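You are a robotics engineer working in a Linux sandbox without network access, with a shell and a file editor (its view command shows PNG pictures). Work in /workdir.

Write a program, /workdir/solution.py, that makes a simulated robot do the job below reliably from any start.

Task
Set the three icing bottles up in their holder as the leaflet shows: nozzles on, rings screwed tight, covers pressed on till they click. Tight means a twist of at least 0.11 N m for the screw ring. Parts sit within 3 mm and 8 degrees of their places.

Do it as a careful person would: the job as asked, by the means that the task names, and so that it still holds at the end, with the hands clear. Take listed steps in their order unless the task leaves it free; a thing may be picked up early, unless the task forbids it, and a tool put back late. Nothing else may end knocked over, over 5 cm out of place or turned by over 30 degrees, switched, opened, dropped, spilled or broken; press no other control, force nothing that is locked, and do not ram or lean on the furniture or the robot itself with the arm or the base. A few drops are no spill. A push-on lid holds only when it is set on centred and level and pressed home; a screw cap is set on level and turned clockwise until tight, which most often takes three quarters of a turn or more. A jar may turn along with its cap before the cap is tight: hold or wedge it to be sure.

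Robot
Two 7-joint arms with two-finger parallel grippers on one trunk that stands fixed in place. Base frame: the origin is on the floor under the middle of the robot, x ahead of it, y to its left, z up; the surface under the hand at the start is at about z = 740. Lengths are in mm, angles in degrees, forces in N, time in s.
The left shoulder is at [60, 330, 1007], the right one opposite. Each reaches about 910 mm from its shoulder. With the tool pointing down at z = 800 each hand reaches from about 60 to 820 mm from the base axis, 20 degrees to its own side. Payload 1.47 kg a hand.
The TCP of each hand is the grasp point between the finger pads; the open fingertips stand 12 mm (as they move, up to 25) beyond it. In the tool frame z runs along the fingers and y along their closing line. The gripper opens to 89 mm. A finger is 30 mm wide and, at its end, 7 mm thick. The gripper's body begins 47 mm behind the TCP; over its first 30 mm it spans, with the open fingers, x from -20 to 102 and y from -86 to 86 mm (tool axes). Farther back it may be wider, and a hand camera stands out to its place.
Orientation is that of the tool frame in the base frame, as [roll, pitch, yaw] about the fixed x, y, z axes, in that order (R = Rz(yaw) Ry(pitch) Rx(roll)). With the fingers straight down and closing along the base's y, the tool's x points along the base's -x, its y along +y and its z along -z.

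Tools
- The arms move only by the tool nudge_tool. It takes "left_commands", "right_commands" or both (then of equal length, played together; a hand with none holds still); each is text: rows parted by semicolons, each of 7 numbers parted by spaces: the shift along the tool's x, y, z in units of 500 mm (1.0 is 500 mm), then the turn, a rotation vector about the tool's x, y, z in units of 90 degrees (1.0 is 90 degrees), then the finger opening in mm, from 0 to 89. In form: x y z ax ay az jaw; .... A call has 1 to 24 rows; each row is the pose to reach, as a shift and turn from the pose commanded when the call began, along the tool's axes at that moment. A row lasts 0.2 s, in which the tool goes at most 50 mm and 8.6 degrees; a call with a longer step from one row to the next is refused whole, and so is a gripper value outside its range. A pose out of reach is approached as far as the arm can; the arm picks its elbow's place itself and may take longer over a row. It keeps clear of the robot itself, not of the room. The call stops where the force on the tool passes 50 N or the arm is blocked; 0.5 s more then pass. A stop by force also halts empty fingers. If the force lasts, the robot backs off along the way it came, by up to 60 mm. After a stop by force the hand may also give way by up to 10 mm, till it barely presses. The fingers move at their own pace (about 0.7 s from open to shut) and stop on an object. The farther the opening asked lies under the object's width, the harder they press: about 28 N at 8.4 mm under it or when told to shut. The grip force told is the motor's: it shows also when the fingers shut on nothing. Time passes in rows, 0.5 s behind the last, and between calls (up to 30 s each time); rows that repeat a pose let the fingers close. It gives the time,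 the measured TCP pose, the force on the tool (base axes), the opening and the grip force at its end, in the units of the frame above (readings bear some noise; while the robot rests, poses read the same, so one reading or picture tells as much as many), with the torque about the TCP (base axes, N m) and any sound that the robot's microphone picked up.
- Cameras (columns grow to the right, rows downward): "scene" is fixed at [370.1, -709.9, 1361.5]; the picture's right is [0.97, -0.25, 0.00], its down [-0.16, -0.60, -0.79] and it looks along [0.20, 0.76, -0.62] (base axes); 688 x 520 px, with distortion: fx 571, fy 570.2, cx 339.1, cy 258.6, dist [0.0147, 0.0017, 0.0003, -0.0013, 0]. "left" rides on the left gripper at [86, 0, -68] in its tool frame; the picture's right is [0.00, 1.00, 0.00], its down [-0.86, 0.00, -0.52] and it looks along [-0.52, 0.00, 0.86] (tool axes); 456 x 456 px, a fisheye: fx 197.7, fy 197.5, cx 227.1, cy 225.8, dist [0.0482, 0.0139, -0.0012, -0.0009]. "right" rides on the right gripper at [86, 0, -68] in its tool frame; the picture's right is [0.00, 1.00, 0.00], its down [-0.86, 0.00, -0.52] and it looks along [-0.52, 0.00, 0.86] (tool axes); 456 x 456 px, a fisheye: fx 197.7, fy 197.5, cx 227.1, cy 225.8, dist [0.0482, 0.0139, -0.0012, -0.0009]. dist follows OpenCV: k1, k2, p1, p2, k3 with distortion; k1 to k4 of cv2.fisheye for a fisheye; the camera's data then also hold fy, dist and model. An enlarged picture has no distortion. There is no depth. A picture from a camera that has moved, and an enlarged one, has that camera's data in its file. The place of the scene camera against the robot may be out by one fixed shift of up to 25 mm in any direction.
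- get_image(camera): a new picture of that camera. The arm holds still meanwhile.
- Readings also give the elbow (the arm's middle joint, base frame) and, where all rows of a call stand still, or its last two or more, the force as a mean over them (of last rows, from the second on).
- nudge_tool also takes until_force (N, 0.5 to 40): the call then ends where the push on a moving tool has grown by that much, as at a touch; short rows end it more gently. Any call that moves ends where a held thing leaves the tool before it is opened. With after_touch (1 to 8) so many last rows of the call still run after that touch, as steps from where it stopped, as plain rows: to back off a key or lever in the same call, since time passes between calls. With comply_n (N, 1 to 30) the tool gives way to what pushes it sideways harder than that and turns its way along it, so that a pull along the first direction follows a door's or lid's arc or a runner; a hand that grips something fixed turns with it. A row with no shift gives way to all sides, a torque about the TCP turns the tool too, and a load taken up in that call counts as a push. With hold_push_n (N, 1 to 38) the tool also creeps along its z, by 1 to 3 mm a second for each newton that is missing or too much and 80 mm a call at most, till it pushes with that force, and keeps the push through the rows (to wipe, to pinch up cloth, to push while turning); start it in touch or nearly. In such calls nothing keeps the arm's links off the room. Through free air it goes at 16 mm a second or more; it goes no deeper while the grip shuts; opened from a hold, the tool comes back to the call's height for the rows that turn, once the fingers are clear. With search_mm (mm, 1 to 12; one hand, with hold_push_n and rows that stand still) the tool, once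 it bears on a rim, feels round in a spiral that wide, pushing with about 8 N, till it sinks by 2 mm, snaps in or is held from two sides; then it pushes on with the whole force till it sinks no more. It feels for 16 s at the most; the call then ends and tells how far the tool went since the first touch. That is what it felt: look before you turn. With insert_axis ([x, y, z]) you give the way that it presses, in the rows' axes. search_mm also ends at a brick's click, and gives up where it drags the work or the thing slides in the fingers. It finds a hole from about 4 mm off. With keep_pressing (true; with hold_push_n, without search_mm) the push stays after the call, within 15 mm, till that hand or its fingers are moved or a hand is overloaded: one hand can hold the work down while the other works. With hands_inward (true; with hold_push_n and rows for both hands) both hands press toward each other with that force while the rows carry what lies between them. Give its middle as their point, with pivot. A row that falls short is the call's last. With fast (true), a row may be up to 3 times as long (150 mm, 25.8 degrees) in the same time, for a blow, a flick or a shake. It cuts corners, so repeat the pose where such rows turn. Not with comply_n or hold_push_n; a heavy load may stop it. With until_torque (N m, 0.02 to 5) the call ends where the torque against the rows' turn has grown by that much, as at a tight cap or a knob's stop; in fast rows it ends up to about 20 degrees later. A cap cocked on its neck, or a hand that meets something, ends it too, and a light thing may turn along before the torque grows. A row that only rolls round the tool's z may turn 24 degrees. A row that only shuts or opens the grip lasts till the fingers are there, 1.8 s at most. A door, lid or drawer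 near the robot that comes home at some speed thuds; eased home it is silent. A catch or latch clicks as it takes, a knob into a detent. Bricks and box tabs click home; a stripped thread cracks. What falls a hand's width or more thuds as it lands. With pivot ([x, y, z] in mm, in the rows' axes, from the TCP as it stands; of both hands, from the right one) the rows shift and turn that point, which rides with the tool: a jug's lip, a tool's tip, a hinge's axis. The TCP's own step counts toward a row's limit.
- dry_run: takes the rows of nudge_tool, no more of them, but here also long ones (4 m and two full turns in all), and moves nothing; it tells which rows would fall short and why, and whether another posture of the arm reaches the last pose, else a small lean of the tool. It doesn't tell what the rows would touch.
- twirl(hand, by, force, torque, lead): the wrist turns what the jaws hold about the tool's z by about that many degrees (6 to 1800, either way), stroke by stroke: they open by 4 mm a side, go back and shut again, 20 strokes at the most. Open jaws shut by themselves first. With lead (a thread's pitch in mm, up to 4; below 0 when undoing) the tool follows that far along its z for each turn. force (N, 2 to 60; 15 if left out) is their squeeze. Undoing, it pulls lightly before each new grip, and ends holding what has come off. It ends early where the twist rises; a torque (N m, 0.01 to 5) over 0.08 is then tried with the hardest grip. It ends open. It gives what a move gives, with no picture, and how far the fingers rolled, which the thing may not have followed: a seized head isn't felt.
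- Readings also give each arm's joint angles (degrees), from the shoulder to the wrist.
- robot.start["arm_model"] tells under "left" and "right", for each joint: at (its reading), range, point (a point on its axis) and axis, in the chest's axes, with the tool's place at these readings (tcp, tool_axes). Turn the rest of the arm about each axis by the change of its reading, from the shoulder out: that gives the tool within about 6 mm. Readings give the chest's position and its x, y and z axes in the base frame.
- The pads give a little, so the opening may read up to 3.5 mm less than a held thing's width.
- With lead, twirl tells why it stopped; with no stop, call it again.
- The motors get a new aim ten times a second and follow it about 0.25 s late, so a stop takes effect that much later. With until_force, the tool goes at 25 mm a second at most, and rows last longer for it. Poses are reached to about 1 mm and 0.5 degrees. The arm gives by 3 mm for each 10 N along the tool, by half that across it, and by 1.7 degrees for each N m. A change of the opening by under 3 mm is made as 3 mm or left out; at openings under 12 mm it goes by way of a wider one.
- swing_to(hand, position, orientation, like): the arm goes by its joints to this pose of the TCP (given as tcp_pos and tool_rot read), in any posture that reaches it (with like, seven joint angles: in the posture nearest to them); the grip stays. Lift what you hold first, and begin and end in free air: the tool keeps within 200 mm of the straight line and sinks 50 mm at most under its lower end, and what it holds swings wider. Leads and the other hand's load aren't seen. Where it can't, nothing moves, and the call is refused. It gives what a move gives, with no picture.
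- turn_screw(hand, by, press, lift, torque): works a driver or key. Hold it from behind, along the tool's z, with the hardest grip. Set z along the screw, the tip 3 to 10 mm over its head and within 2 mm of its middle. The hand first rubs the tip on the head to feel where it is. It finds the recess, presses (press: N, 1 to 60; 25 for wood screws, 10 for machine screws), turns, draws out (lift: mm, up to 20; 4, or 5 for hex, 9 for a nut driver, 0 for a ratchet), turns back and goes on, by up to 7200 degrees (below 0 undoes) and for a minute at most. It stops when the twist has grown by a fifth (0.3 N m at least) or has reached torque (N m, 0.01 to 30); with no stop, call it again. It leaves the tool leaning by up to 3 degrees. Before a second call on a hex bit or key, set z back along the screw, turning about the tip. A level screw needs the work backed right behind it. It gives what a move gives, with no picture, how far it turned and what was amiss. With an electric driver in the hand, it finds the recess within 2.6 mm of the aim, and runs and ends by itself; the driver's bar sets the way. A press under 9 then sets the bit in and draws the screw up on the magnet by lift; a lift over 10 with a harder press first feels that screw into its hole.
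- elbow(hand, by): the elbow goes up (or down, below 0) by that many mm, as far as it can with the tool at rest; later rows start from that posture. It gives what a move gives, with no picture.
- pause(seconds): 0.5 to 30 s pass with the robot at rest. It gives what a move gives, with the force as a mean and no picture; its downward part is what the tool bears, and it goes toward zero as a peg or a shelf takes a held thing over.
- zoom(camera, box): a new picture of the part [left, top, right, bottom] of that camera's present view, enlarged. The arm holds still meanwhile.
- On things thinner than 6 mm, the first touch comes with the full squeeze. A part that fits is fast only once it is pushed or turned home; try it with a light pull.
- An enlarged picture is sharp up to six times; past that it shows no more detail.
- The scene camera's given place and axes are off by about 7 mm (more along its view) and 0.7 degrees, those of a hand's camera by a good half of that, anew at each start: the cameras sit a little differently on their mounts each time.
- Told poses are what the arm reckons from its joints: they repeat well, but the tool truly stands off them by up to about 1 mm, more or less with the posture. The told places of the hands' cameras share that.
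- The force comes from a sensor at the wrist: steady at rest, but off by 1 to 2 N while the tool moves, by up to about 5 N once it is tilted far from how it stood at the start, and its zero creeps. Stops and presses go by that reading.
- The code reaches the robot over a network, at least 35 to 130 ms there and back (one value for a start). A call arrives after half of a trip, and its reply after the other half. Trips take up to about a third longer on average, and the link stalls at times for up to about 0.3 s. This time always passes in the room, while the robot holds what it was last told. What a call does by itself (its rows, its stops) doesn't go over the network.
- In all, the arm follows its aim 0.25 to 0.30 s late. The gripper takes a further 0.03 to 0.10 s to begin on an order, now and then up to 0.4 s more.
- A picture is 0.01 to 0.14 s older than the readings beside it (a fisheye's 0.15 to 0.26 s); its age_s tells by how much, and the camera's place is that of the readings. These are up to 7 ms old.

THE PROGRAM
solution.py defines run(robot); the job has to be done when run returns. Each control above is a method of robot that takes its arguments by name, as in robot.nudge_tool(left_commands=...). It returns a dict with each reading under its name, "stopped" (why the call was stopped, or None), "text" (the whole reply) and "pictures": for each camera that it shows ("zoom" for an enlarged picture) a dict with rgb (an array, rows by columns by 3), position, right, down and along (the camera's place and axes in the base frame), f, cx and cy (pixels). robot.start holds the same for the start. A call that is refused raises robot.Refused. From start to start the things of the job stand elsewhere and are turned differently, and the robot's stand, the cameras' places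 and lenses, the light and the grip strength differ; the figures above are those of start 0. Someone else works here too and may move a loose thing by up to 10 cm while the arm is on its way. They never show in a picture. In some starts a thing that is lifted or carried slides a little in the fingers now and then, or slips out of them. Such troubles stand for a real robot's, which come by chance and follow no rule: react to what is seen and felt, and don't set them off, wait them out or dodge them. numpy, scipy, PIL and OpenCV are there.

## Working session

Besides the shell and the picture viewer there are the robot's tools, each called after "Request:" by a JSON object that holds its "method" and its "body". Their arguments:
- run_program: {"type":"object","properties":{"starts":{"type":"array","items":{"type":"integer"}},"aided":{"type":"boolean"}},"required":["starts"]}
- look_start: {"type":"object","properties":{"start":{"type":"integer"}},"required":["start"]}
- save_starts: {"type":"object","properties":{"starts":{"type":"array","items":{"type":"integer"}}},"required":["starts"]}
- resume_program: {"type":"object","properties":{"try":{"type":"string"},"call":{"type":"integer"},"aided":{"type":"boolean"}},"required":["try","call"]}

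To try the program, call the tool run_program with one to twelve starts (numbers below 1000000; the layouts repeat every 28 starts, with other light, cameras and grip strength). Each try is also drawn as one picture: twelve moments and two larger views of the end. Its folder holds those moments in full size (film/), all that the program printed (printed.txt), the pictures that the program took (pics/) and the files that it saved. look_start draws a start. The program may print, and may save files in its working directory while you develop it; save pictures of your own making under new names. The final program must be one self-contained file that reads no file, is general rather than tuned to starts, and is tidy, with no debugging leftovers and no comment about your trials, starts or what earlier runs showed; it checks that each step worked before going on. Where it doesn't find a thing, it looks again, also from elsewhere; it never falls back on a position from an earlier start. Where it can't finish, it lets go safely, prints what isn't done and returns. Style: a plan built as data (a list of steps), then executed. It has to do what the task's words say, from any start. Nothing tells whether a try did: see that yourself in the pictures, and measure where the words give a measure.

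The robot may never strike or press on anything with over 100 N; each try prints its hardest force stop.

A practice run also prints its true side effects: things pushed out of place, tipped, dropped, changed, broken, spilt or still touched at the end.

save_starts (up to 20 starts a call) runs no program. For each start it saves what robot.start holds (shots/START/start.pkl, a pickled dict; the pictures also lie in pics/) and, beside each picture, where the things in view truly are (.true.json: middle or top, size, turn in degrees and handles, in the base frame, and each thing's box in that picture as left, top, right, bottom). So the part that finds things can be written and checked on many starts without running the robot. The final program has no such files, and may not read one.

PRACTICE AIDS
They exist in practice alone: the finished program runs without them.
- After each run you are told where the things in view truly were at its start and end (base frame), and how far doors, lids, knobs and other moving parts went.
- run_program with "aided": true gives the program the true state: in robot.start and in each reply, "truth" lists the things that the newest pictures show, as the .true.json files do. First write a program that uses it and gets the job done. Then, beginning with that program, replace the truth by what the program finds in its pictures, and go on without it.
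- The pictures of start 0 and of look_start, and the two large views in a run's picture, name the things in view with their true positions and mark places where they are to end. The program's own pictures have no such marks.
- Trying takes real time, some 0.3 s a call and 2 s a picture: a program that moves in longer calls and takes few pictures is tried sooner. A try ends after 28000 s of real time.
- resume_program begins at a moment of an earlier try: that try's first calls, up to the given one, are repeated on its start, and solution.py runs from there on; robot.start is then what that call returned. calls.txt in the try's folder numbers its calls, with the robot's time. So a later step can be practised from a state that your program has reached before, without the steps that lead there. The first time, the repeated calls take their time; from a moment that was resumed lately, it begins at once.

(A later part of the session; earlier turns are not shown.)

```bash
cd /workdir; cat src/a_head.py src/b_shapes.py src/c_vision.py
```

```text
"""Sets three icing bottles up in their holder: bottles, nozzles, screw rings, covers.

Things are found by fitting their outlines to pictures of the hand cameras. Lengths are in mm,
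angles in degrees, forces in N. A pose is a 4 x 4 matrix in the base frame; a round part has its
origin in the middle of its base and its z along its axis.
"""
from collections import Counter
from contextlib import suppress
from dataclasses import dataclass, field, replace
from functools import cached_property
from itertools import islice, product

import cv2
import numpy as np
from scipy import ndimage
from scipy.spatial.transform import Rotation

HANDS = ("left", "right")
COLOURS = ("red", "blue", "green")
NOZZLE_OF = {"red": "round", "blue": "star", "green": "grass"}
TABLE = 740.0
AREA = np.array([[240.0, -440.0], [880.0, 460.0]])
UP = np.array([0.0, 0.0, 1.0])


class Trouble(Exception):
    """An attempt at a step has gone wrong."""


# ---------------------------------------------------------------- poses

def pose_of(position=(0, 0, 0), axes=np.eye(3)):
    pose = np.eye(4)
    pose[:3, :3], pose[:3, 3] = axes, position
    return pose


def turn(x=0.0, y=0.0, z=0.0):
    """The pose turned by this rotation vector."""
    return pose_of(axes=Rotation.from_rotvec([x, y, z], degrees=True).as_matrix())


def shifted(pose, shift):
    return pose_of(pose[:3, 3] + shift, pose[:3, :3])


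def turned(pose, rotvec, centre):
    """The pose turned about a point by a rotation vector of the base frame."""
    return pose_of(centre) @ turn(*rotvec) @ pose_of(-np.asarray(centre)) @ pose


def tool_pose(position, heading, lean=0.0):
    """Fingers down and camera towards the heading; a lean tips the fingers that way too."""
    return pose_of(position) @ turn(z=heading) @ turn(y=-lean) @ turn(x=180)


def place(pose, points):
    """Points given in the frame of the pose, in the frame outside."""
    return np.asarray(points) @ pose[:3, :3].T + pose[:3, 3]


def local(pose, points):
    """Points of the frame outside, in the frame of the pose."""
    return (np.asarray(points) - pose[:3, 3]) @ pose[:3, :3]


def rotvec_between(start, end):
    return Rotation.from_matrix(end[:3, :3] @ start[:3, :3].T).as_rotvec(degrees=True)


def length(vectors):
    return np.linalg.norm(vectors, axis=-1)


def unit(vectors):
    return vectors / np.maximum(length(vectors), 1e-9)[..., None]


def angle_between(first, second):
    return np.degrees(np.arctan2(length(np.cross(first, second)), first @ second))


def tilt_of(pose):
    return angle_between(pose[:3, 2], UP)


def heading_of(vector):
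    return np.degrees(np.arctan2(vector[1], vector[0]))


# ---------------------------------------------------------------- shapes

def along_path(corners, spacing):
    """Evenly spread points on a polyline, with its direction there."""
    points, directions = [], []
    for a, b in zip(corners[:-1], corners[1:]):
        count = max(1, round(length(b - a) / spacing))
        points += [a + (b - a) * (i + 0.5) / count for i in range(count)]
        directions += [(b - a) / count] * count
    return np.array(points), np.array(directions)


def circle(radius, height, spacing, centre=(0.0, 0.0)):
    angles = np.linspace(0, 2 * np.pi, max(8, round(2 * np.pi * radius / spacing)) + 1)
    corners = np.column_stack([centre[0] + radius * np.cos(angles), centre[1] + radius * np.sin(angles),
                               np.full(len(angles), height)])
    return corners[:-1], np.cross(UP, corners[:-1] - (*centre, height)) * angles[1]


def revolve(profile, angles):
    """The points of a profile of (radius, height), turned about z by the angles (radians)."""
    return np.column_stack([profile[:, 0] * np.cos(angles), profile[:, 0] * np.sin(angles), profile[:, 1]])


class Round:
    """A solid of revolution, from profiles of (radius, height).

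    rims are the circles that show as edges, paint is the stretch of heights that bears its colour, spout
    tells whether that colour shows at its top too, rests are the ways it can lie on a table, as (tilt,
    height of its origin), the usual one first.
    """

    def __init__(self, outside, bore, rims, paint, rests, spout=False):
        self.outside, self.bore = np.array(outside, float), np.array(bore, float)
        self.paint, self.rests, self.spout = paint, rests, spout
        self.radius, self.height = self.outside.max(0)
        self.middle = np.array([0, 0, self.height / 2])
        self.size = np.hypot(self.radius, self.height / 2)
        wall, slope = along_path(self.outside, 2.5)
        self.wall, self.slope = wall[slope[:, 1] > 0.1], slope[slope[:, 1] > 0.1]
        self.rims = [np.vstack(v) for v in zip(*(circle(r, h, 3.0) for r, h in rims))]
        self.hull = np.vstack([circle(r, h, 5.0)[0] for r, h in self.outside])

    def radius_at(self, heights):
        return np.interp(heights, self.outside[:, 1], self.outside[:, 0], -1, -1)

    def contains(self, points):
        radius, height = length(points[..., :2]), points[..., 2]
        bore = np.interp(height, self.bore[:, 1], self.bore[:, 0], -1, -1)
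        return (radius < self.radius_at(height) - 0.3) & (radius > bore + 0.3)

    def distance(self, points):
        """About how far the points lie outside."""
        height = np.clip(points[..., 2], 0.01, self.height - 0.01)
        widest = np.maximum.accumulate(self.outside[::-1, 0])[::-1]
        out = length(points[..., :2]) - np.interp(height, self.outside[:, 1], widest)
        return outside_by(np.stack([out, np.abs(points[..., 2] - self.height / 2) - self.height / 2], -1))

    def edges(self, eye):
        """Points and steps of the outline and the rims, for an eye at this place."""
        radius, height = self.wall.T
        cosine = (radius + self.slope[:, 0] / self.slope[:, 1] * (eye[2] - height)) / length(eye[:2])
        grazed = np.abs(cosine) < 1
        points, steps = [self.rims[0]], [self.rims[1]]
        for side in (-1, 1):
            angles = np.arctan2(eye[1], eye[0]) + side * np.arccos(cosine[grazed])
            points.append(revolve(self.wall[grazed], angles))
            steps.append(revolve(self.slope[grazed], angles))
        return np.vstack(points), np.vstack(steps)

    def painted(self, eye):
        """The coloured patches on the side of the eye, as points."""
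        wall = self.wall[(self.wall[:, 1] > self.paint[0]) & (self.wall[:, 1] < self.paint[1])] - (1.0, 0)
        side = np.vstack([revolve(wall, np.arctan2(eye[1], eye[0]) + a) for a in (-0.8, -0.3, 0.3, 0.8)])
        return [side, circle(2, self.height, 1)[0]] if self.spout else [side]


class Holder:
    """The block with three holes and a colour tag beside each; its origin is on the table."""

    half = np.array([127.5, 42.5, 15.0])
    middle = np.array([0.0, 0.0, 15.0])
    size = length(half)
    holes = {"red": np.array([-85.0, 0, 6]), "blue": np.array([0.0, 0, 6]), "green": np.array([85.0, 0, 6])}
    tag = np.array([0.0, -33.5, 24.0])

    def __init__(self):
        square = np.array([[-1, -1, 0], [1, -1, 0], [1, 1, 0], [-1, 1, 0], [-1, -1, 0]], float)
        lines = [along_path(square * self.half + (0, 0, height), 7.0) for height in (0.8, 29.3)]
        for hole in self.holes.values():
            lines.append(along_path(square * (18, 5.5, 0) + hole + self.tag, 5.0))
            lines.append(circle(22.8, 29.4, 5.0, hole[:2]))
        self.rims = [np.vstack(v) for v in zip(*lines)]
        self.hull = self.rims[0]

    def contains(self, points):
        from_hole = np.hypot((points[..., 0] + 42.5) % 85 - 42.5, points[..., 1])
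        return (self.distance(points) < -0.3) & ((from_hole > 23.1) | (points[..., 2] < 5.5))

    def distance(self, points):
        return outside_by(np.abs(points - self.middle) - self.half)

    def edges(self, eye):
        return self.rims


def outside_by(excess):
    """The signed distance from a box, given how far each coordinate exceeds it."""
    return length(np.maximum(excess, 0)) + np.minimum(excess.max(-1), 0)


def nozzle_shape(tip, rims, lying):
    return Round(outside=[(13, 0), (13, 1.2), (10.75, 1.2), (10.75, 12), tip], bore=[(9.7, 0), (8, 8)],
                 rims=[(13, 0.5), (9.7, 0), *rims], paint=(3, 26), rests=[(0, 0), (lying, 12.7)])


SHAPES = {
    "holder": Holder(),
    "bottle": Round(outside=[(19.5, 0), (21.8, 2.5), (21.9, 68), (15.7, 74.3), (13.5, 74.3), (13.5, 91.3),
                             (8, 92), (8, 97), (5.7, 102)],
                    bore=[(0, -2), (0, -1)],
                    rims=[(19.5, 0), (21.8, 2.5), (21.8, 64), (22, 68), (15.7, 74.3), (13.4, 91.3), (4.4, 102.2)],
                    paint=(28, 60), rests=[(0, 0), (90, 22)], spout=True),
    "round": nozzle_shape((2.6, 36), [(10.75, 1.5), (1.8, 36)], 104),
    "star": nozzle_shape((4.6, 37), [(10.75, 1.5)], 103),
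    "grass": nozzle_shape((6.7, 32.5), [(6.7, 32.5)], 101),
    "ring": Round(outside=[(18.9, 0), (18.9, 19), (13.6, 19), (13.6, 24.2), (12.8, 25)],
                  bore=[(14.4, 0), (14.4, 16), (11.5, 16), (11.5, 25)],
                  rims=[(18.9, 0.4), (18.8, 19), (13.6, 24.2), (11.5, 25), (14.6, 0.4), (11.6, 16)],
                  paint=(2, 18), rests=[(0, 0), (90, 19), (180, 25)]),
    "cover": Round(outside=[(16.25, 0), (16.65, 9), (13.8, 40), (11.7, 41.7)],
                   bore=[(14.7, 0), (13.7, 1), (13.6, 7), (11, 39)],
                   rims=[(16.25, 0), (14.7, 0), (13.9, 1.15), (13.8, 40), (11.7, 41.7)],
                   paint=(3, 38), rests=[(96, 17.6), (0, 0), (180, 41.7)]),
}
OPEN = 89.0


@dataclass(eq=False)
class Part:
    """A thing of the job. colour tells the bottle that it belongs to, tint how it looks, sunk how far
    fastening has drawn it down."""

    kind: str
    colour: str
    tint: str
    pose: np.ndarray = None
    mounted: bool = False
    fastened: bool = False
    sunk: float = 0.0
    lost_at: np.ndarray = None
    missed_at: list = field(default_factory=list)

    @property
    def shape(self):
        return SHAPES[self.kind]

    @property
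    def middle(self):
        return place(self.pose, self.shape.middle)

    @property
    def points(self):
        return place(self.pose, self.shape.hull)

    @property
    def lying(self):
        return 20 < tilt_of(self.pose) < 160

    @property
    def plausibility(self):
        """A lost part is likeliest to lie near where it was lost, and in its usual way."""
        strayed = 0 if self.lost_at is None else length(self.middle[:2] - self.lost_at[:2])
        usual = abs(tilt_of(self.pose) - self.shape.rests[0][0]) < 20
        return max(1 - strayed / 800, 0.6) * (1 if usual else 0.9)

    def lose(self):
        self.lost_at = self.lost_at if self.pose is None else self.middle
        self.pose, self.mounted = None, False

    def misses_near(self, point):
        """How often it was looked for in vain about there."""
        return sum(length(point - missed) < 15 for missed in self.missed_at)

    def __str__(self):
        return f"{self.kind} nozzle" if self.kind in NOZZLE_OF.values() else f"{self.colour} {self.kind}"


def resting_pose(shape, rest, middle, heading):
    """The pose of a shape that lies on the table with its middle over a point."""
    pose = turn(z=heading) @ turn(y=rest[0])
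    return shifted(pose, (*(middle[:2] - place(pose, shape.middle)[:2]), TABLE + rest[1]))


def fingertip(width):
    """How far the fingertips stand beyond the TCP at this opening."""
    return np.interp(width, (0, 21, 44, 66, OPEN), (25, 24.5, 23, 19, 12))


def hand_solids(width):
    """The hand as convex solids in the tool frame, each from two rectangles (x, x, y, y, z)."""
    tip, pad, knuckle = fingertip(width), width / 2, 54 + 0.3 * width
    finger = [((-15, 15, pad, pad + 7, tip), (-15, 15, pad, pad + 13, tip - 9)),
              ((-15, 15, pad, pad + 13, tip - 9), (-15, 15, pad, pad + 14, tip - 40)),
              ((-14, 14, pad + 3, pad + 22, tip - 36), (-20, 20, 8, knuckle, -60))]
    mirrored = [tuple((a, b, -d, -c, z) for a, b, c, d, z in ends) for ends in finger]
    body = [((-25, 25, -45, 45, -47), (-30, 30, -52, 52, -85))]
    behind = [((-30, 30, -52, 52, -85), (-38, 38, -52, 52, -150)),
              ((-58, -35, -16, 16, -77), (-58, -35, -16, 16, -122)),
              ((72, 102, -16, 16, -60), (30, 102, -16, 16, -100))]
    return [np.array([[(x, y, z) for x, y in product((a, b), (c, d))] for a, b, c, d, z in ends], float)
            for ends in finger + mirrored + body + behind]


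def hand_points(width):
    """Points spread through the hand, and which of them belong to the fingertips."""
    clouds = []
    for index, solid in enumerate(hand_solids(width)):
        counts = 2 + (np.ptp(solid.reshape(-1, 3), axis=0) / (12 if index < 6 else 26)).astype(int)
        shares = [np.linspace((1, 0), (0, 1), count) for count in counts]
        clouds.append(np.einsum("ia,jb,kc,cabd->ijkd", *shares, solid.reshape(2, 2, 2, 3)).reshape(-1, 3))
    points = np.vstack(clouds)
    return points, points[:, 2] > fingertip(width) - 30


# ---------------------------------------------------------------- pictures

HUES = {"red": (0, 16), "blue": (220, 25), "green": (120, 35), "gold": (42, 16)}


def camera_pose(picture):
    return pose_of(picture["position"], np.column_stack([picture[k] for k in ("right", "down", "along")]))


class View:
    """An enlarged picture, with its edges and colours worked out."""

    def __init__(self, picture, correction, aim, tool, width):
        self.told, self.correction = camera_pose(picture), correction
        self.focal, self.centre = picture["f"], np.array([picture["cx"], picture["cy"]])
        self.pixel = local(self.told, aim)[2] / self.focal
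        self.rgb = picture["rgb"]
        mask = np.ones(self.rgb.shape[:2], np.uint8)
        for solid in hand_solids(width)[:7]:
            corners = self.project(place(tool, solid.reshape(-1, 3)))
            cv2.fillConvexPoly(mask, cv2.convexHull(corners.astype(np.int32)), 0)
        margin = 2 * int(1.5 * self.focal / 110) + 1
        self.clear = cv2.erode(mask, np.ones((margin, margin), np.uint8)).astype(np.float32)
        self.edges = self.find_edges()
        self.soft_edges = cv2.GaussianBlur(self.edges, (0, 0), max(1.0, 0.8 / self.pixel))

    def find_edges(self):
        """Thin edges as vectors of at most unit length, at twice the angle of their normal."""
        blur = np.clip(0.25 / self.pixel, 0.9, 1.6)
        image = cv2.GaussianBlur(np.sqrt(self.rgb.astype(np.float32) + 8), (0, 0), blur)
        dx, dy = (cv2.Sobel(image, -1, *order, scale=blur / 8) for order in ((1, 0), (0, 1)))
        xx, yy, xy = (dx * dx).sum(2), (dy * dy).sum(2), (dx * dy).sum(2)
        floor = 0.02 + 4 * np.median(xx + yy)
        strongest = cv2.dilate(xx + yy, np.ones((2 * round(blur) + 3,) * 2, np.uint8))
        return np.dstack([xx - yy, 2 * xy]) / (strongest + floor)[..., None]

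    @cached_property
    def tints(self):
        """For each tint, how much each pixel looks like it."""
< truncated lines 355-366 >
... - vivid) * np.clip((value - 0.2) / 0.15, 0, 1) * np.clip((shade - 0.04) / 0.1, 0, 1)
        return {name: tint.astype(np.float32) for name, tint in tints.items()}

    @property
    def camera(self):
        return self.told @ self.correction

    @property
    def eye(self):
        return self.camera[:3, 3]

    def project(self, points):
        rays = local(self.camera, points)
        return rays[..., :2] / np.maximum(rays[..., 2:], 1) * self.focal + self.centre

    def sample(self, image, points):
        """The image's values where a list or a table of points shows; 0 outside the picture."""
        pixels = self.project(points).astype(np.float32)
        values = cv2.remap(image, pixels.reshape(len(points), -1, 2), None, cv2.INTER_LINEAR)
        return values.reshape(points.shape[:-1] + image.shape[2:])

    def shows(self, points):
        """Which points are in the picture and clear of the fingers."""
        return self.sample(self.clear, points) > 0.99


def hidden(shape, pose, points, eye):
    """Which of the points the shape hides from the eye."""
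    points, eye = local(pose, points), local(pose, eye)
    rays = unit(eye - points)
    nearest = ((shape.middle - points) * rays).sum(1)
    passing = (length(points + nearest[:, None] * rays - shape.middle) < shape.size) & (nearest > -shape.size)
    first = np.maximum(nearest[passing] - shape.size, 0.8)
    depths = first[:, None] + np.arange(0, 2 * shape.size, max(1.2, shape.size / 30))
    passing[passing] = shape.contains(points[passing, None] + depths[..., None] * rays[passing, None]).any(1)
    return passing


@dataclass
class Outline:
    """The edges that a shape shows in a view: points, the way across the edge, the edge vector
    expected in the picture and the length that each point stands for."""

    points: np.ndarray
    across: np.ndarray
    expected: np.ndarray
    weights: np.ndarray


def outline(shape, pose, view, others=()):
    eye = view.eye
    points, steps = shape.edges(local(pose, eye))
    points, steps = place(pose, points), steps @ pose[:3, :3].T
    seen = view.shows(points) & (points[:, 2] > TABLE - 2)
    for solid, where in [(shape, pose)] + [(other.shape, other.pose) for other in others]:
        if seen.any():
            seen[seen] = ~hidden(solid, where, points[seen], eye)
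    points, steps = points[seen], steps[seen]
    across = np.cross(unit(eye - points), steps)
    du, dv = unit(view.project(points + 0.1 * steps) - view.project(points)).T
    return Outline(points, unit(across), np.column_stack([dv * dv - du * du, -2 * du * dv]), length(across))


def match(line, view, reach):
    """How far across the outline the nearest fitting edge lies at each point, and how clear it is."""
    offsets = np.linspace(-1.5, 1.5, 2 * int(2.5 * reach / view.pixel) + 5) * reach
    probes = line.points[:, None] + offsets[:, None] * line.across[:, None]
    response = (view.sample(view.edges, probes) * line.expected[:, None]).sum(2)
    before, here, after = response[:, :-2], response[:, 1:-1], response[:, 2:]
    peaks = np.where((here > before) & (here >= after), np.maximum(here, 0), 0)
    best = np.arange(len(peaks)), (peaks * np.exp(-(offsets[1:-1] / reach) ** 2)).argmax(1)
    bend = np.maximum(2 * here[best] - before[best] - after[best], 1e-6)
    fine = np.clip((after[best] - before[best]) / (2 * bend), -0.5, 0.5)
    return offsets[1:-1][best[1]] + fine * (offsets[1] - offsets[0]), peaks[best]


def agreement(line, view, shifts):
    """For each of a table of shifts, how much of the shifted outline lies on edges."""
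    keep = slice(None, None, 1 + len(line.points) // 90)
    edges = view.sample(view.soft_edges, shifts.reshape(-1, 1, 3) + line.points[keep])
    score = np.einsum("snk,nk->s", edges, (line.expected * line.weights[:, None])[keep])
    return keep.step * score.reshape(shifts.shape[:2])


def match_whole(line, view, reach):
    """Like match, but the outline is shifted as one piece."""
    ray = unit(line.points.mean(0) - view.eye)
    sideways = unit(np.cross(ray, view.camera[:3, 1]))
    shifts = shift_table(reach, 1, sideways, np.cross(ray, sideways))
    score = agreement(line, view, shifts) / (line.weights.sum() + 30)
    return line.across @ shifts.reshape(-1, 3)[score.argmax()], np.full(len(line.points), max(0, score.max()))


def support(shape, pose, views, others=()):
    """The share of the shape's outline that the pictures bear out. It is a geometric mean over sectors,
    so that edges on one side alone count for little."""
    found, total = 0.0, 30.0
    for view in views:
        line = outline(shape, pose, view, others)
        if line.weights.sum() > 16:
            reach = 0.3 + 0.8 * view.pixel
            offsets, clearness = match(line, view, reach)
            bearings = heading_of((view.project(line.points) - view.project(place(pose, shape.middle))).T)
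            sectors = (bearings // 45 % 8).astype(int)
            borne = np.bincount(sectors, line.weights * clearness * np.exp(-(offsets / reach) ** 2 / 2))
            lengths = np.bincount(sectors, line.weights)
            shares = borne[lengths > 2] / lengths[lengths > 2]
            found += lengths.sum() * (np.exp(np.log(shares + 0.03).mean()) - 0.03)
            total += lengths.sum()
    return found / total


def tint_share(part, views, others=()):
    """The share of the part's best coloured patch that has its tint in the pictures."""
    found, total = np.zeros(2), np.ones(2)
    for view in views:
        for index, patch in enumerate(part.shape.painted(local(part.pose, view.eye))):
            points = place(part.pose, patch)
            weights = view.sample(view.clear, points)
            for other in others:
                weights *= ~hidden(other.shape, other.pose, points, view.eye)
            found[index] += weights @ view.sample(view.tints[part.tint], points)
            total[index] += weights.sum()
    return (found / total).max()


def likeness(part, views, others=()):
    """How well the pictures bear out the part in its pose, by outline and tint."""
    share = tint_share(part, views, others) if part.tint else 1
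    return support(part.shape, part.pose, views, others) * min(1, share / 0.5)


def scan(shape, poses, shifts, views, others=(), slack=0):
    """Tries each pose at each of a table of shifts; gives the best score and pose. With slack, each
    view may be off by so many cells of that table."""
    best = (-1.0, poses[0])
    for pose in poses:
        found, total = np.zeros(shifts.shape[:2]), 30.0
        for view in views:
            line = outline(shape, pose, view, others)
            if len(line.points):
                found += ndimage.maximum_filter(agreement(line, view, shifts), 2 * slack + 1)
                total += line.weights.sum()
        found = ndimage.uniform_filter(found, slack | 1) / total
        if found.max() > best[0]:
            best = (found.max(), shifted(pose, shifts.reshape(-1, 3)[found.argmax()]))
    return best


def shift_table(radius, step, first=(1, 0, 0), second=(0, 1, 0)):
    ticks = step * np.arange(-round(radius / step), round(radius / step) + 1)
    return ticks[:, None, None] * np.array(first, float) + ticks[None, :, None] * np.array(second, float)


def freedom(shift, spin, axes=np.eye(3)):
    """How a fit may move a thing: the spreads of its shift and turn along three axes."""
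    return np.kron(np.eye(2), axes) * (*shift, *np.radians(spin))


ON_TABLE = freedom((8, 8, 0), (0, 0, 10))
IN_SPACE = freedom((8, 8, 8), (0, 0, 0))


def fit(parts, play, views, reaches, others=(), camera_play=0.0):
    """Moves the parts till their outlines lie on the edges of the pictures. reaches tells how far each
    round looks for an edge. With camera_play (mm), the cameras' corrections are fitted too."""
    corrections = list({id(view.correction): view.correction for view in views if camera_play}.values())
    camera_play = camera_play * freedom((1, 1, 1), (0.1, 0.1, 0.1))
    moved = np.zeros((len(parts) + len(corrections), 6))
    for reach in reaches:
        normal, pull = np.eye(moved.size), -moved.ravel()
        for (index, part), view in product(enumerate(parts), views):
            line = outline(part.shape, part.pose, view, [p for p in (*parts, *others) if p is not part])
            if not len(line.points):
                continue
            span = reach + view.pixel
            offsets, clearness = (match_whole if reach > 3 else match)(line, view, span)
            weights = line.weights / 6 * clearness ** 2 / (1 + (offsets / (0.4 * span)) ** 2) / (0.3 * span) ** 2
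            slopes = np.zeros((len(offsets), *moved.shape))
            slopes[:, index] = np.hstack([line.across, np.cross(line.points - part.middle, line.across)]) @ play
            for slot, correction in enumerate(corrections, len(parts)):
                if correction is view.correction:
                    across, rays = line.across @ view.camera[:3, :3], local(view.camera, line.points)
                    slopes[:, slot] = -np.hstack([across, np.cross(rays, across)]) @ camera_play
            slopes = slopes.reshape(len(offsets), -1)
            normal += slopes.T @ (slopes * weights[:, None])
            pull = pull + slopes.T @ (weights * offsets)
        steps = np.linalg.solve(normal, pull).reshape(-1, 6)
        moved += steps
        for part, step in zip(parts, steps):
            twist = play @ step
            part.pose = shifted(turned(part.pose, np.degrees(twist[3:]), part.middle), twist[:3])
        for correction, step in zip(corrections, steps[len(parts):]):
            twist = camera_play @ step
            correction[:] = correction @ shifted(turn(*np.degrees(twist[3:])), twist[:3])


def refit(part, poses, shifts, play, views, others=()):
    """Fits a part from its known pose and from the best finds of a scan. Gives the support and the pose
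    of the best fit; of two as good, that is the nearer."""
    finds = sorted((scan(part.shape, [pose], shifts, views, others) for pose in poses), key=lambda find: -find[0])
    trials = [replace(part)] + [replace(part, pose=pose) for _, pose in finds[:4]]
    for trial in trials:
        fit([trial], play, views, (2, 1, 0.5, 0.3, 0.3), others)
    fits = [(support(part.shape, trial.pose, views, others), trial.pose) for trial in trials]
    return max(fits, key=lambda found: found[0] - 0.005 * length(found[1][:3, 3] - part.pose[:3, 3])
               - 0.01 * min(length(rotvec_between(part.pose, found[1])), 6))


# ---------------------------------------------------------------- finding things on the table

CELL = 4.0
SLACK = 3


def table_grid(height):
    xs, ys = (np.arange(low, high, CELL) for low, high in AREA.T)
    return np.stack(np.meshgrid(xs, ys, [height], indexing="ij"), -1)[:, :, 0]


def table_map(views, tint, height):
    """The mean over the views of a tint, laid onto a level plane."""
    grid = table_grid(height)
    clear = [view.sample(view.clear, grid) for view in views]
    return sum(c * view.sample(view.tints[tint], grid) for c, view in zip(clear, views)) / (sum(clear) + 0.3)


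def spots(chart, height, count, size=8.0):
    """The places where small patches of a table map stand out most from their surroundings."""
    around = ndimage.gaussian_filter(chart, 3 * size / CELL)
    blobs = (ndimage.gaussian_filter(chart, size / CELL) - around) * (1 - around) ** 2
    peaks = (blobs == ndimage.maximum_filter(blobs, 7)) & (blobs > 0.01)
    return table_grid(height)[peaks][np.argsort(-blobs[peaks])[:count]]


def find_holder(holder, views, others):
    """The holder's pose: about where it was, or where three colour tags stand in a row."""
    height = TABLE + 2 * Holder.half[2]
    charts = {colour: ndimage.gaussian_filter(table_map(views, colour, height), 1.2)
              for colour in COLOURS}
    guesses = []
    for spot, heading in product(spots(charts["blue"], height, 10, 5.0), range(0, 360, 3)):
        pose = pose_of(spot) @ turn(z=heading) @ pose_of(-Holder.holes["blue"] - Holder.tag)
        cells = {c: (place(pose, Holder.holes[c] + Holder.tag)[:2] - AREA[0]) / CELL for c in COLOURS}
        guesses.append((min(ndimage.map_coordinates(charts[c], cells[c][:, None], order=1)[0] for c in COLOURS),
                        pose))
    poses = [pose for _, pose in sorted(guesses, key=lambda guess: -guess[0])[:6]]
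    poses = [pose @ turn(z=angle) for pose in (*poses, holder.pose) if pose is not None for angle in (-1, 1)]
    return scan(holder.shape, poses, shift_table(16, 2), views, others, SLACK)[1]


def swivels(thing, angles):
    """A thing's pose turned on the table by these angles, if it lies on its side."""
    return [turned(thing.pose, angle * UP, thing.middle) for angle in (angles if thing.lying else [0])]


def sightings(part, rests, views, others, slack=0):
    """Places on the table where a part may lie in one of these ways, each as (score, the part there)."""
    shape, found = part.shape, []
    levels = [(TABLE + 12, 12, 8.0)] + [(TABLE + shape.height, 3, 4.0)] * shape.spout
    places = np.vstack([spots(table_map(views, part.tint, height), height, count, size)
                        for height, count, size in levels])
    for spot, rest in product(places, rests):
        near = [view for view in views if view.shows(spot[None])[0]]
        around = [other for other in others if length(other.middle - spot) < other.shape.size + 90]
        trial = replace(part, pose=resting_pose(shape, rest, spot, 0))
        score, trial.pose = scan(shape, swivels(trial, range(0, 360, 15)), shift_table(9 + shape.size / 4, 2),
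                                 near, around, slack)
        if slack:
            score *= min(1, tint_share(trial, near, around) / 0.5)
        else:
            trial.pose = scan(shape, swivels(trial, range(-9, 10, 3)), shift_table(5, 1), near, around)[1]
            fit([trial], ON_TABLE, near, (2, 1, 0.5), around)
            score = likeness(trial, near, around)
        found.append((score * 0.75 ** part.misses_near(trial.middle), trial))
    return found


def find_all(parts, views, fixed, least, upset=False, slack=0):
    """Gives the parts their likeliest poses on the table, no two in one place; returns those found.
    Unless they may be upset, they are taken to lie in their usual way."""
    found = []
    for group in ([p for p in parts if p.kind == "bottle"], [p for p in parts if p.kind != "bottle"]):
        offers = [(score * trial.plausibility, trial, part) for part in group for score, trial in
                  sightings(part, part.shape.rests[:None if upset else 1], views, fixed + found, slack)
                  if score > least]
        for _, trial, part in sorted(offers, key=lambda offer: -offer[0]):
            if part not in found and all(other.shape.distance(local(other.pose, trial.middle)) > 5
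                                         for other in fixed + found):
                part.pose = trial.pose
                found.append(part)
    return found
```

```bash
cd /workdir; sed -n 36,58p src/c_vision.py; cat src/d_arm.py src/d_plan.py
```

```text
        return np.dstack([xx - yy, 2 * xy]) / (strongest + floor)[..., None]

    @cached_property
    def tints(self):
        """For each tint, how much each pixel looks like it."""
        rgb = cv2.GaussianBlur(self.rgb.astype(np.float32), (0, 0), 0.8)
        pale = rgb[(rgb.min(2) > 0.65 * rgb.max(2)) & (rgb.min(2) > 50)]
        hue, saturation, value = cv2.split(cv2.cvtColor(
            rgb / (np.median(pale, 0) if len(pale) else np.float32(150)), cv2.COLOR_RGB2HSV))
        vivid = np.clip((saturation - 0.15) / 0.2, 0, 1) * (value > 0.1)
        tints = {name: vivid * (np.abs((hue - mean + 180) % 360 - 180) < spread)
                 for name, (mean, spread) in HUES.items()}
        grey = self.rgb.max(2)
        coarse = cv2.resize(grey, None, fx=self.pixel / 2, fy=self.pixel / 2, interpolation=cv2.INTER_AREA)
        shade = 1 - grey / (cv2.resize(cv2.medianBlur(coarse, 31), grey.shape[::-1]) + 1.0)
        tints["black"] = (1 - vivid) * np.clip((0.42 - value) / 0.15, 0, 1)
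        tints["silver"] = (1 - vivid) * np.clip((value - 0.2) / 0.15, 0, 1) * np.clip((shade - 0.04) / 0.1, 0, 1)
        return {name: tint.astype(np.float32) for name, tint in tints.items()}

    @property
    def camera(self):
        return self.told @ self.correction


# ---------------------------------------------------------------- arms

class Arm:
    """Kinematics of one arm, for many postures at once."""

    def __init__(self, hand, start):
        model = start["arm_model"][hand]
        chest = pose_of(start["chest position"], np.array(start["chest axes"]).T)
        self.side = 1 if hand == "left" else -1
        self.zero, self.range = np.array(model["at"]), np.array(model["range"])
        self.points = place(chest, model["point"])
        self.axes = unit(np.array(model["axis"]) @ chest[:3, :3].T)
        self.tool = chest @ pose_of(model["tcp"], np.array(model["tool_axes"]).T)
        self.shoulder = self.points[0]
        self.span = length(self.points[3] - self.shoulder) + length(self.points[5] - self.points[3])

    def forward(self, joints):
        """Tool poses, joint points and joint axes."""
        chain = np.tile(np.eye(4), (len(joints), 1, 1))
        points, axes = [], []
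        for point, axis, angle in zip(self.points, self.axes, (joints - self.zero).T):
            points.append(chain[:, :3, :3] @ point + chain[:, :3, 3])
            axes.append(chain[:, :3, :3] @ axis)
            link = np.tile(np.eye(4), (len(joints), 1, 1))
            link[:, :3, :3] = Rotation.from_rotvec(np.outer(angle, axis), degrees=True).as_matrix()
            link[:, :3, 3] = point - link[:, :3, :3] @ point
            chain = chain @ link
        return chain @ self.tool, np.stack(points, 1), np.stack(axes, 1)

    def inverse(self, poses, joints=None, rounds=30):
        """Postures with the elbow up for these tool poses, and whether each gets there."""
        poses = np.asarray(poses)
        if joints is None:
            wrist = poses[:, :3, 3] - 247 * poses[:, :3, 2] - self.shoulder
            joints = np.tile([0.0, 0, 0, 110, 0, 70, 0], (len(poses), 1))
            joints[:, 0] = -self.side * heading_of(wrist.T)
            tools = self.forward(joints)[0]
            twist = np.swapaxes(tools[:, :3, :3], 1, 2) @ poses[:, :3, :3]
            joints[:, 6] = -self.side * heading_of([twist[:, 0, 0] + twist[:, 1, 1],
                                                    twist[:, 1, 0] - twist[:, 0, 1]])
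        joints = np.array(joints, float)
        for left in range(rounds, -1, -1):
            tools, points, axes = self.forward(joints)
            spin = Rotation.from_matrix(poses[:, :3, :3] @ np.swapaxes(tools[:, :3, :3], 1, 2))
            error = np.hstack([poses[:, :3, 3] - tools[:, :3, 3], 200 * spin.as_rotvec()])
            if not left:
                break
            moves = np.concatenate([np.cross(axes, tools[:, None, :3, 3] - points), 200 * axes], 2)
            wish = np.zeros_like(joints)
            wish[:, 2] = -0.3 * np.radians(joints[:, 2]) * (left > rounds / 3)
            rest = error - np.einsum("nj,njk->nk", wish, moves)
            gram = np.swapaxes(moves, 1, 2) @ moves + 60 * np.eye(6)
            step = wish + (moves @ np.linalg.solve(gram, rest[..., None]))[..., 0]
            joints += np.degrees(step / np.maximum(1, np.abs(step).max(1) / 0.35)[:, None])
            joints[:, :6] = np.clip(joints[:, :6], self.range[:6, 0] + 4, self.range[:6, 1] - 4)
        joints[:, 6] = (joints[:, 6] + 180) % 360 - 180
        return joints, (length(error) < 1.5) & (np.abs(joints[:, 6]) < self.range[6, 1] - 3)


# ---------------------------------------------------------------- choosing grips and ways

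@dataclass(frozen=True)
class Hold:
    """Where a part is gripped: its width there, and the heights on it that the fingertips reach
    when they come from its top (foot) or from its base (head)."""

    width: float
    foot: float
    head: float = 0.0
    play: float = 14.0

    @property
    def opening(self):
        return self.width + self.play

    def grip(self, lean, beyond=None):
        """The tool's pose in the part's frame. beyond is how far the pads reach past its axis."""
        if beyond is None:
            beyond = np.interp(90 - abs(90 - abs(lean)), (0, 15, 30, 45, 60, 90), (15, 20, 23, 21, 19, 15))
        tool, side = tool_pose((0, 0, 0), 0, lean), (1 if lean >= 0 else -1)
        corners = place(tool, [(x, 0, fingertip(self.width)) for x in (-15, 15)])
        height = self.foot - corners[:, 2].min() if abs(lean) < 115 else self.head - corners[:, 2].max()
        return shifted(tool, (side * (beyond - (side * corners[:, 0]).max()), 0, height))


HOLDS = {"bottle": Hold(44, 44, 50), "ring": Hold(38, 4, 18), "cover": Hold(33.4, 4, 28),
         **{kind: Hold(21.5, 4, 20) for kind in NOZZLE_OF.values()}}
COLLAR = Hold(27.3, 19.8, play=7)
COVER_TOP = Hold(0, 41.7, play=0)
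SPINS = np.array([turn(z=angle) for angle in range(0, 360, 15)])
LINK_RADIUS = 55.0


@dataclass
class Stance:
    """A pose of the tool that an arm can take, with its posture and a cost."""

    hand: str
    pose: np.ndarray
    joints: np.ndarray
    cost: float = 0.0


def park_pose(arm):
    return tool_pose((arm.shoulder[0] + 210, arm.shoulder[1] + 210 * arm.side, 1010), 45 * arm.side)


def from_above(poses):
    """Those tool poses that can take a thing off a table or put it there."""
    return poses[(poses[:, 2, 2] < -0.42) & (np.abs(poses[:, 2, 1]) < 0.3) & (poses[:, 2, 0] > -0.62)]


def flatness(poses):
    """The cost of tool poses that lean so far as to bring the hand close to the table."""
    return 15 * ((poses[:, 2, 2] > -0.64) | (poses[:, 2, 0] < -0.45))


class Planner:
    """Rates poses of the hands among the things on the table."""

    def __init__(self, arms, things):
        self.arms, self.things = arms, things
        self.bounds = np.array([[np.inf, np.inf], [-np.inf, -np.inf]])

    def standing(self, without=None):
        return [thing for thing in self.things if thing.pose is not None and thing is not without]

    def note_bounds(self):
        """Widens the stretch of table that is known to bear nothing but the things of the job."""
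        for thing in self.standing():
            points = thing.points[:, :2]
            self.bounds = np.array([np.minimum(self.bounds[0], points.min(0)),
                                    np.maximum(self.bounds[1], points.max(0))])

    def ceiling(self, without=None):
        """The height above which the way is free."""
        return max([TABLE + 102, *(thing.points[:, 2].max() for thing in self.standing(without))]) + 12

    def surroundings(self, points):
        """How high unknown things may stand under each point: beyond the bounds they are taken to
        rise as steeply as a leaning leaflet."""
        x, y = points[..., 0], points[..., 1]
        sideways = np.maximum(y - self.bounds[1, 1], self.bounds[0, 1] - y)
        return TABLE + (np.maximum(x - self.bounds[1, 0], np.minimum(sideways, x - 330)) - 22) / 0.58

    def gaps(self, hand, points, without):
        """How near each row of points comes to each thing, to the surroundings and to the arms."""
        gaps = [thing.shape.distance(local(thing.pose, points)) for thing in self.standing(without)]
        gaps.append(0.5 * (points[..., 2] - self.surroundings(points)))
        other = self.arms[HANDS[hand == "left"]]
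        ends = other.shoulder[:2], park_pose(other)[:2, 3]
        share = np.clip((points[..., :2] - ends[0]) @ unit(ends[1] - ends[0]), 0, length(ends[1] - ends[0]))
        gaps.append(length(points[..., :2] - ends[0] - share[..., None] * unit(ends[1] - ends[0])) - 130)
        gaps.append(length(points[..., :2] - self.arms[hand].shoulder[:2]) - 85)
        return np.array([gap.min(-1) for gap in gaps])

    def links(self, hand, joints):
        """Middles of balls that cover the wrist and the forearm."""
        tools, points, _ = self.arms[hand].forward(joints)
        wrist = [tools[:, :3, 3] - depth * tools[:, :3, 2] for depth in (185, 247)]
        forearm = [points[:, 5] + share * (points[:, 3] - points[:, 5]) for share in (0, 0.15, 0.3)]
        return np.stack(wrist + forearm, 1)

    def link_gaps(self, hand, joints, without):
        links = self.links(hand, joints)
        return np.vstack([self.gaps(hand, links, without), links[..., 2].min(1) - TABLE]) - LINK_RADIUS

    def arm_clear(self, hand, pose, joints, without):
        """Whether the arm, going on from this posture, gets to the pose and keeps off everything."""
        joints, reached = self.arms[hand].inverse([pose], [joints], 14)
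        return reached[0] and self.link_gaps(hand, joints, without).min() > 0

    def lifts(self, hand, poses, joints, hang, without):
        """How far each pose must rise for the arm, and what hangs below the TCP, to be above all."""
        corners = np.vstack(hand_solids(OPEN) + hand_solids(20)).reshape(-1, 3)
        lowest = np.minimum((poses[:, 2, :3] @ corners.T).min(1), -hang) + poses[:, 2, 3]
        lowest = np.minimum(lowest, self.links(hand, joints)[..., 2].min(1) - LINK_RADIUS)
        return self.ceiling(without) - lowest

    def rate(self, hand, poses, opening, hang=0.0, without=None):
        """The cost of each pose (infinite where it can't be had) and the posture for it."""
        arm, costs, joints = self.arms[hand], np.full(len(poses), np.inf), np.zeros((len(poses), 7))
        cloud, tips = hand_points(opening)
        points = np.einsum("nij,pj->npi", poses[:, :3, :3], cloud) + poses[:, None, :3, 3]
        gaps = np.vstack([self.gaps(hand, points, without), points[:, ~tips, 2].min(1) - TABLE - 8])
        free = np.flatnonzero((gaps.min(0) > 2) & (points[:, tips, 2].min(1) > TABLE + 2.4))
        if not len(free):
            return costs, joints
        poses = poses[free]
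        joints[free], reached = arm.inverse(poses)
        link_gaps = self.link_gaps(hand, joints[free], without)
        raised = poses.copy()
        raised[:, 2, 3] += np.maximum(self.lifts(hand, poses, joints[free], hang, without), 0)
        upper, reached_above = arm.inverse(raised, joints[free], 14)
        stretch = np.max([length(arm.forward(q)[1][:, 5] - arm.shoulder) for q in (joints[free], upper)], 0)
        cost = (8 * np.exp(-gaps[:, free] / 7).sum(0) + 8 * np.exp(-np.maximum(link_gaps, 0) / 20).sum(0)
                + 8 * np.exp((stretch - arm.span) / 18) + (joints[free, 6] / 130) ** 4 + (joints[free, 4] / 110) ** 4
                + (np.minimum(joints[free, 5] - 20, 0) / 45) ** 2 + (np.maximum(joints[free, 5] - 110, 0) / 30) ** 2
                + (np.maximum(joints[free, 3] - 145, 0) / 20) ** 2)
        sound = (reached & reached_above & (link_gaps.min(0) > 5) & (stretch < arm.span - 5)
                 & (np.abs(joints[free, 6]) < 162) & (np.abs(upper - joints[free]).max(1) < 70))
        costs[free[sound]] = cost[sound]
        return costs, joints

    def best(self, hand, poses, opening, hang=0.0, without=None, extra=0.0):
        """The cheapest of the poses; its cost is infinite if none will do."""
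        if not len(poses):
            return Stance(hand, None, None, np.inf)
        costs, joints = self.rate(hand, poses, opening, hang, without)
        index = (costs + extra).argmin()
        return Stance(hand, poses[index], joints[index], (costs + extra)[index])

    def putting(self, hand, part, grip, goal):
        """How to put the gripped part at the goal; grip is the tool's pose in the part's frame."""
        poses, bottom = goal @ SPINS @ grip, place(goal, part.shape.hull)[:, 2].min()
        on_table = bottom < TABLE + 1 or tilt_of(goal) > 10
        poses = from_above(poses) if on_table else poses
        hang = (poses[:, 2, 3] - bottom).max(initial=0)
        return self.best(hand, poses, HOLDS[part.kind].opening, hang, part, on_table * flatness(poses))

    def transfer(self, part, goal):
        """The best way to take the part such that the same grip puts it at the goal."""
        hold, lying = HOLDS[part.kind], part.lying or replace(part, pose=goal).lying
        best = Stance(None, None, None, np.inf)
        for lean in range(-168, 181, 12):
            reaches = (15, 12, 9, 6) if lying else (None,)
            sets = [from_above(part.pose @ SPINS @ hold.grip(lean, beyond)) for beyond in reaches]
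            poses = np.vstack(sets)
            if not len(poses) or (goal @ SPINS @ hold.grip(lean))[:, 2, 2].min() > 0.25:
                continue
            shallow = np.repeat([(15 - (beyond or 15)) ** 2 / 20 for beyond in reaches], [len(s) for s in sets])
            awkward = shallow + flatness(poses) + 8 + np.abs(poses[:, 2, :3]) @ (5, 8, -8)
            for hand in HANDS:
                taking = self.best(hand, poses, hold.opening, poses[0, 2, 3] - TABLE, extra=awkward)
                if taking.cost < best.cost:
                    taking.cost += self.putting(hand, part, np.linalg.inv(part.pose) @ taking.pose, goal).cost
                    best = min(best, taking, key=lambda stance: stance.cost)
        return best

    def shortfall(self, points, margin, without):
        """How far each row of points must rise to pass over all that is within the margin of it."""
        floor = np.maximum(self.surroundings(points), TABLE)
        for thing in self.standing(without):
            level = points * (1, 1, 0) + thing.middle[2] * UP
            near = thing.shape.distance(local(thing.pose, level)) < margin
            floor[near] = np.maximum(floor[near], thing.points[:, 2].max())
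        return (floor - points[..., 2]).max(-1)

    def low_way(self, start, end, part):
        """Poses for carrying a part from over one stance to over another, no higher than what lies
        between them needs; None if the arm can't follow them."""
        arm, ends = self.arms[start.hand], np.array([start.pose[:3, 3], end.pose[:3, 3]])
        count = int(max(length(ends[1] - ends[0]) / 25, np.abs(end.joints - start.joints).max() / 6)) + 3
        joints = np.linspace(start.joints, end.joints, count)
        poses = arm.forward(joints)[0]
        poses[:, :3, 3], poses[0], poses[-1] = np.linspace(*ends, count), start.pose, end.pose
        cloud = np.vstack([hand_points(HOLDS[part.kind].width)[0], local(start.pose, part.points)])
        points = np.einsum("nij,pj->npi", poses[:, :3, :3], cloud) + poses[:, None, :3, 3]
        links = self.links(start.hand, arm.inverse(poses, joints, 8)[0]) - LINK_RADIUS * UP
        heights = poses[:, 2, 3] + 18 + np.maximum(self.shortfall(points, 22, part),
                                                   self.shortfall(links, LINK_RADIUS + 15, part))
        heights[[0, -1]] = np.maximum(heights[[0, -1]], ends[:, 2])
        heights = np.minimum(np.maximum.accumulate(heights), np.maximum.accumulate(heights[::-1])[::-1])
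        poses[:, 2, 3] = (heights - 25 * np.abs(np.subtract.outer(range(count), range(count)))).max(1)
        joints, reached = arm.inverse(poses, joints)
        clear = self.link_gaps(start.hand, joints, part).min() > 0
        return list(poses) if reached.all() and clear and np.abs(np.diff(joints, axis=0)).max() < 20 else None

    def free_spots(self, part, count):
        """Places in easy reach of both arms where there is most room on the table."""
        grid = table_grid(TABLE + 10)[::3, ::3].reshape(-1, 3)
        grid = grid[(grid[:, :2] > self.bounds[0] + 30).all(1) & (grid[:, :2] < self.bounds[1] - 30).all(1)]
        room = np.min([thing.shape.distance(local(thing.pose, grid)) for thing in self.standing(part)], 0)
        worth = np.minimum(room, part.shape.size + 55) - 0.12 * length(grid[:, :2] - (470, 0))
        worth[room < part.shape.size + 10] = -np.inf
        for _ in range(count):
            if np.isfinite(worth.max()):
                spot = grid[worth.argmax()]
                worth[length(grid - spot) < 90] = -np.inf
                yield spot

    def stopovers(self, part, spot, rests):
        for rest in rests:
            for heading in range(0, 360, 45) if rest[0] % 180 else [0]:
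                yield resting_pose(part.shape, rest, spot, heading)

    def refuges(self, hand, part, grip):
        """Poses in which the gripped part can be put on the table, one for each free place. Those in
        which it stays come first, then those from which it tips over."""
        tipping = [(tilt, 6 - place(turn(y=tilt), part.shape.hull)[:, 2].min()) for tilt in range(15, 180, 25)]
        for rests, spot in product((part.shape.rests, tipping), list(self.free_spots(part, 5))):
            yield from islice((goal for goal in self.stopovers(part, spot, rests)
                               if np.isfinite(self.putting(hand, part, grip, goal).cost)), 1)

    def route(self, part, goal):
        """How to take the part and where to put it next: the goal, or else a place on the table
        from which the goal is in easy reach."""
        direct = self.transfer(part, goal)
        best, origin = (direct.cost, direct, goal), part.pose
        rests = [rest for rest in part.shape.rests if rest[0] <= tilt_of(origin) + 20 and rest[0] < 180]
        for spot in self.free_spots(part, 3):
            if best[0] < 30:
                break
            for stopover in self.stopovers(part, spot, rests):
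                first = self.transfer(part, stopover)
                if first.cost + 10 < best[0]:
                    part.pose = stopover
                    total = first.cost + self.transfer(part, goal).cost
                    part.pose = origin
                    best = min(best, (total, first, stopover), key=lambda way: way[0])
        if not np.isfinite(best[0]):
            part.missed_at.append(part.middle)
            raise Trouble(f"no arm can bring the {part} to its place")
        return best[1:]

    def sweep(self, ring, hold):
        """The widest turn that a hand can give the ring: the stance it begins in, and its angle."""
        best, headings = (0, None), np.arange(360, -360, -10)
        upright = pose_of(ring.pose[:3, 3])
        for lean, hand in product((0, 15, 25, 35, 45), HANDS):
            poses = np.array([upright @ turn(z=heading) @ hold.grip(lean) for heading in headings[:36]])
            costs, joints = self.rate(hand, poses, hold.opening, without=ring)
            for first in np.flatnonzero(np.isfinite(costs)):
                last = first
                while (last - first < 35 and np.isfinite(costs[(last + 1) % 36])
                       and np.abs(joints[(last + 1) % 36] - joints[last % 36]).max() < 25):
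                    last += 1
                    arc = np.arange(first, last + 1) % 36
                    worth = min(last - first, 32 if lean == 0 else 10) / (costs[arc].max() + 10)
                    if worth > best[0] and last - first >= 3:
                        best = (worth, Stance(hand, poses[first], joints[first], costs[first]), 10 * (last - first))
        if not best[0]:
            raise Trouble(f"no arm can turn the {ring}")
        return best[1:]
```

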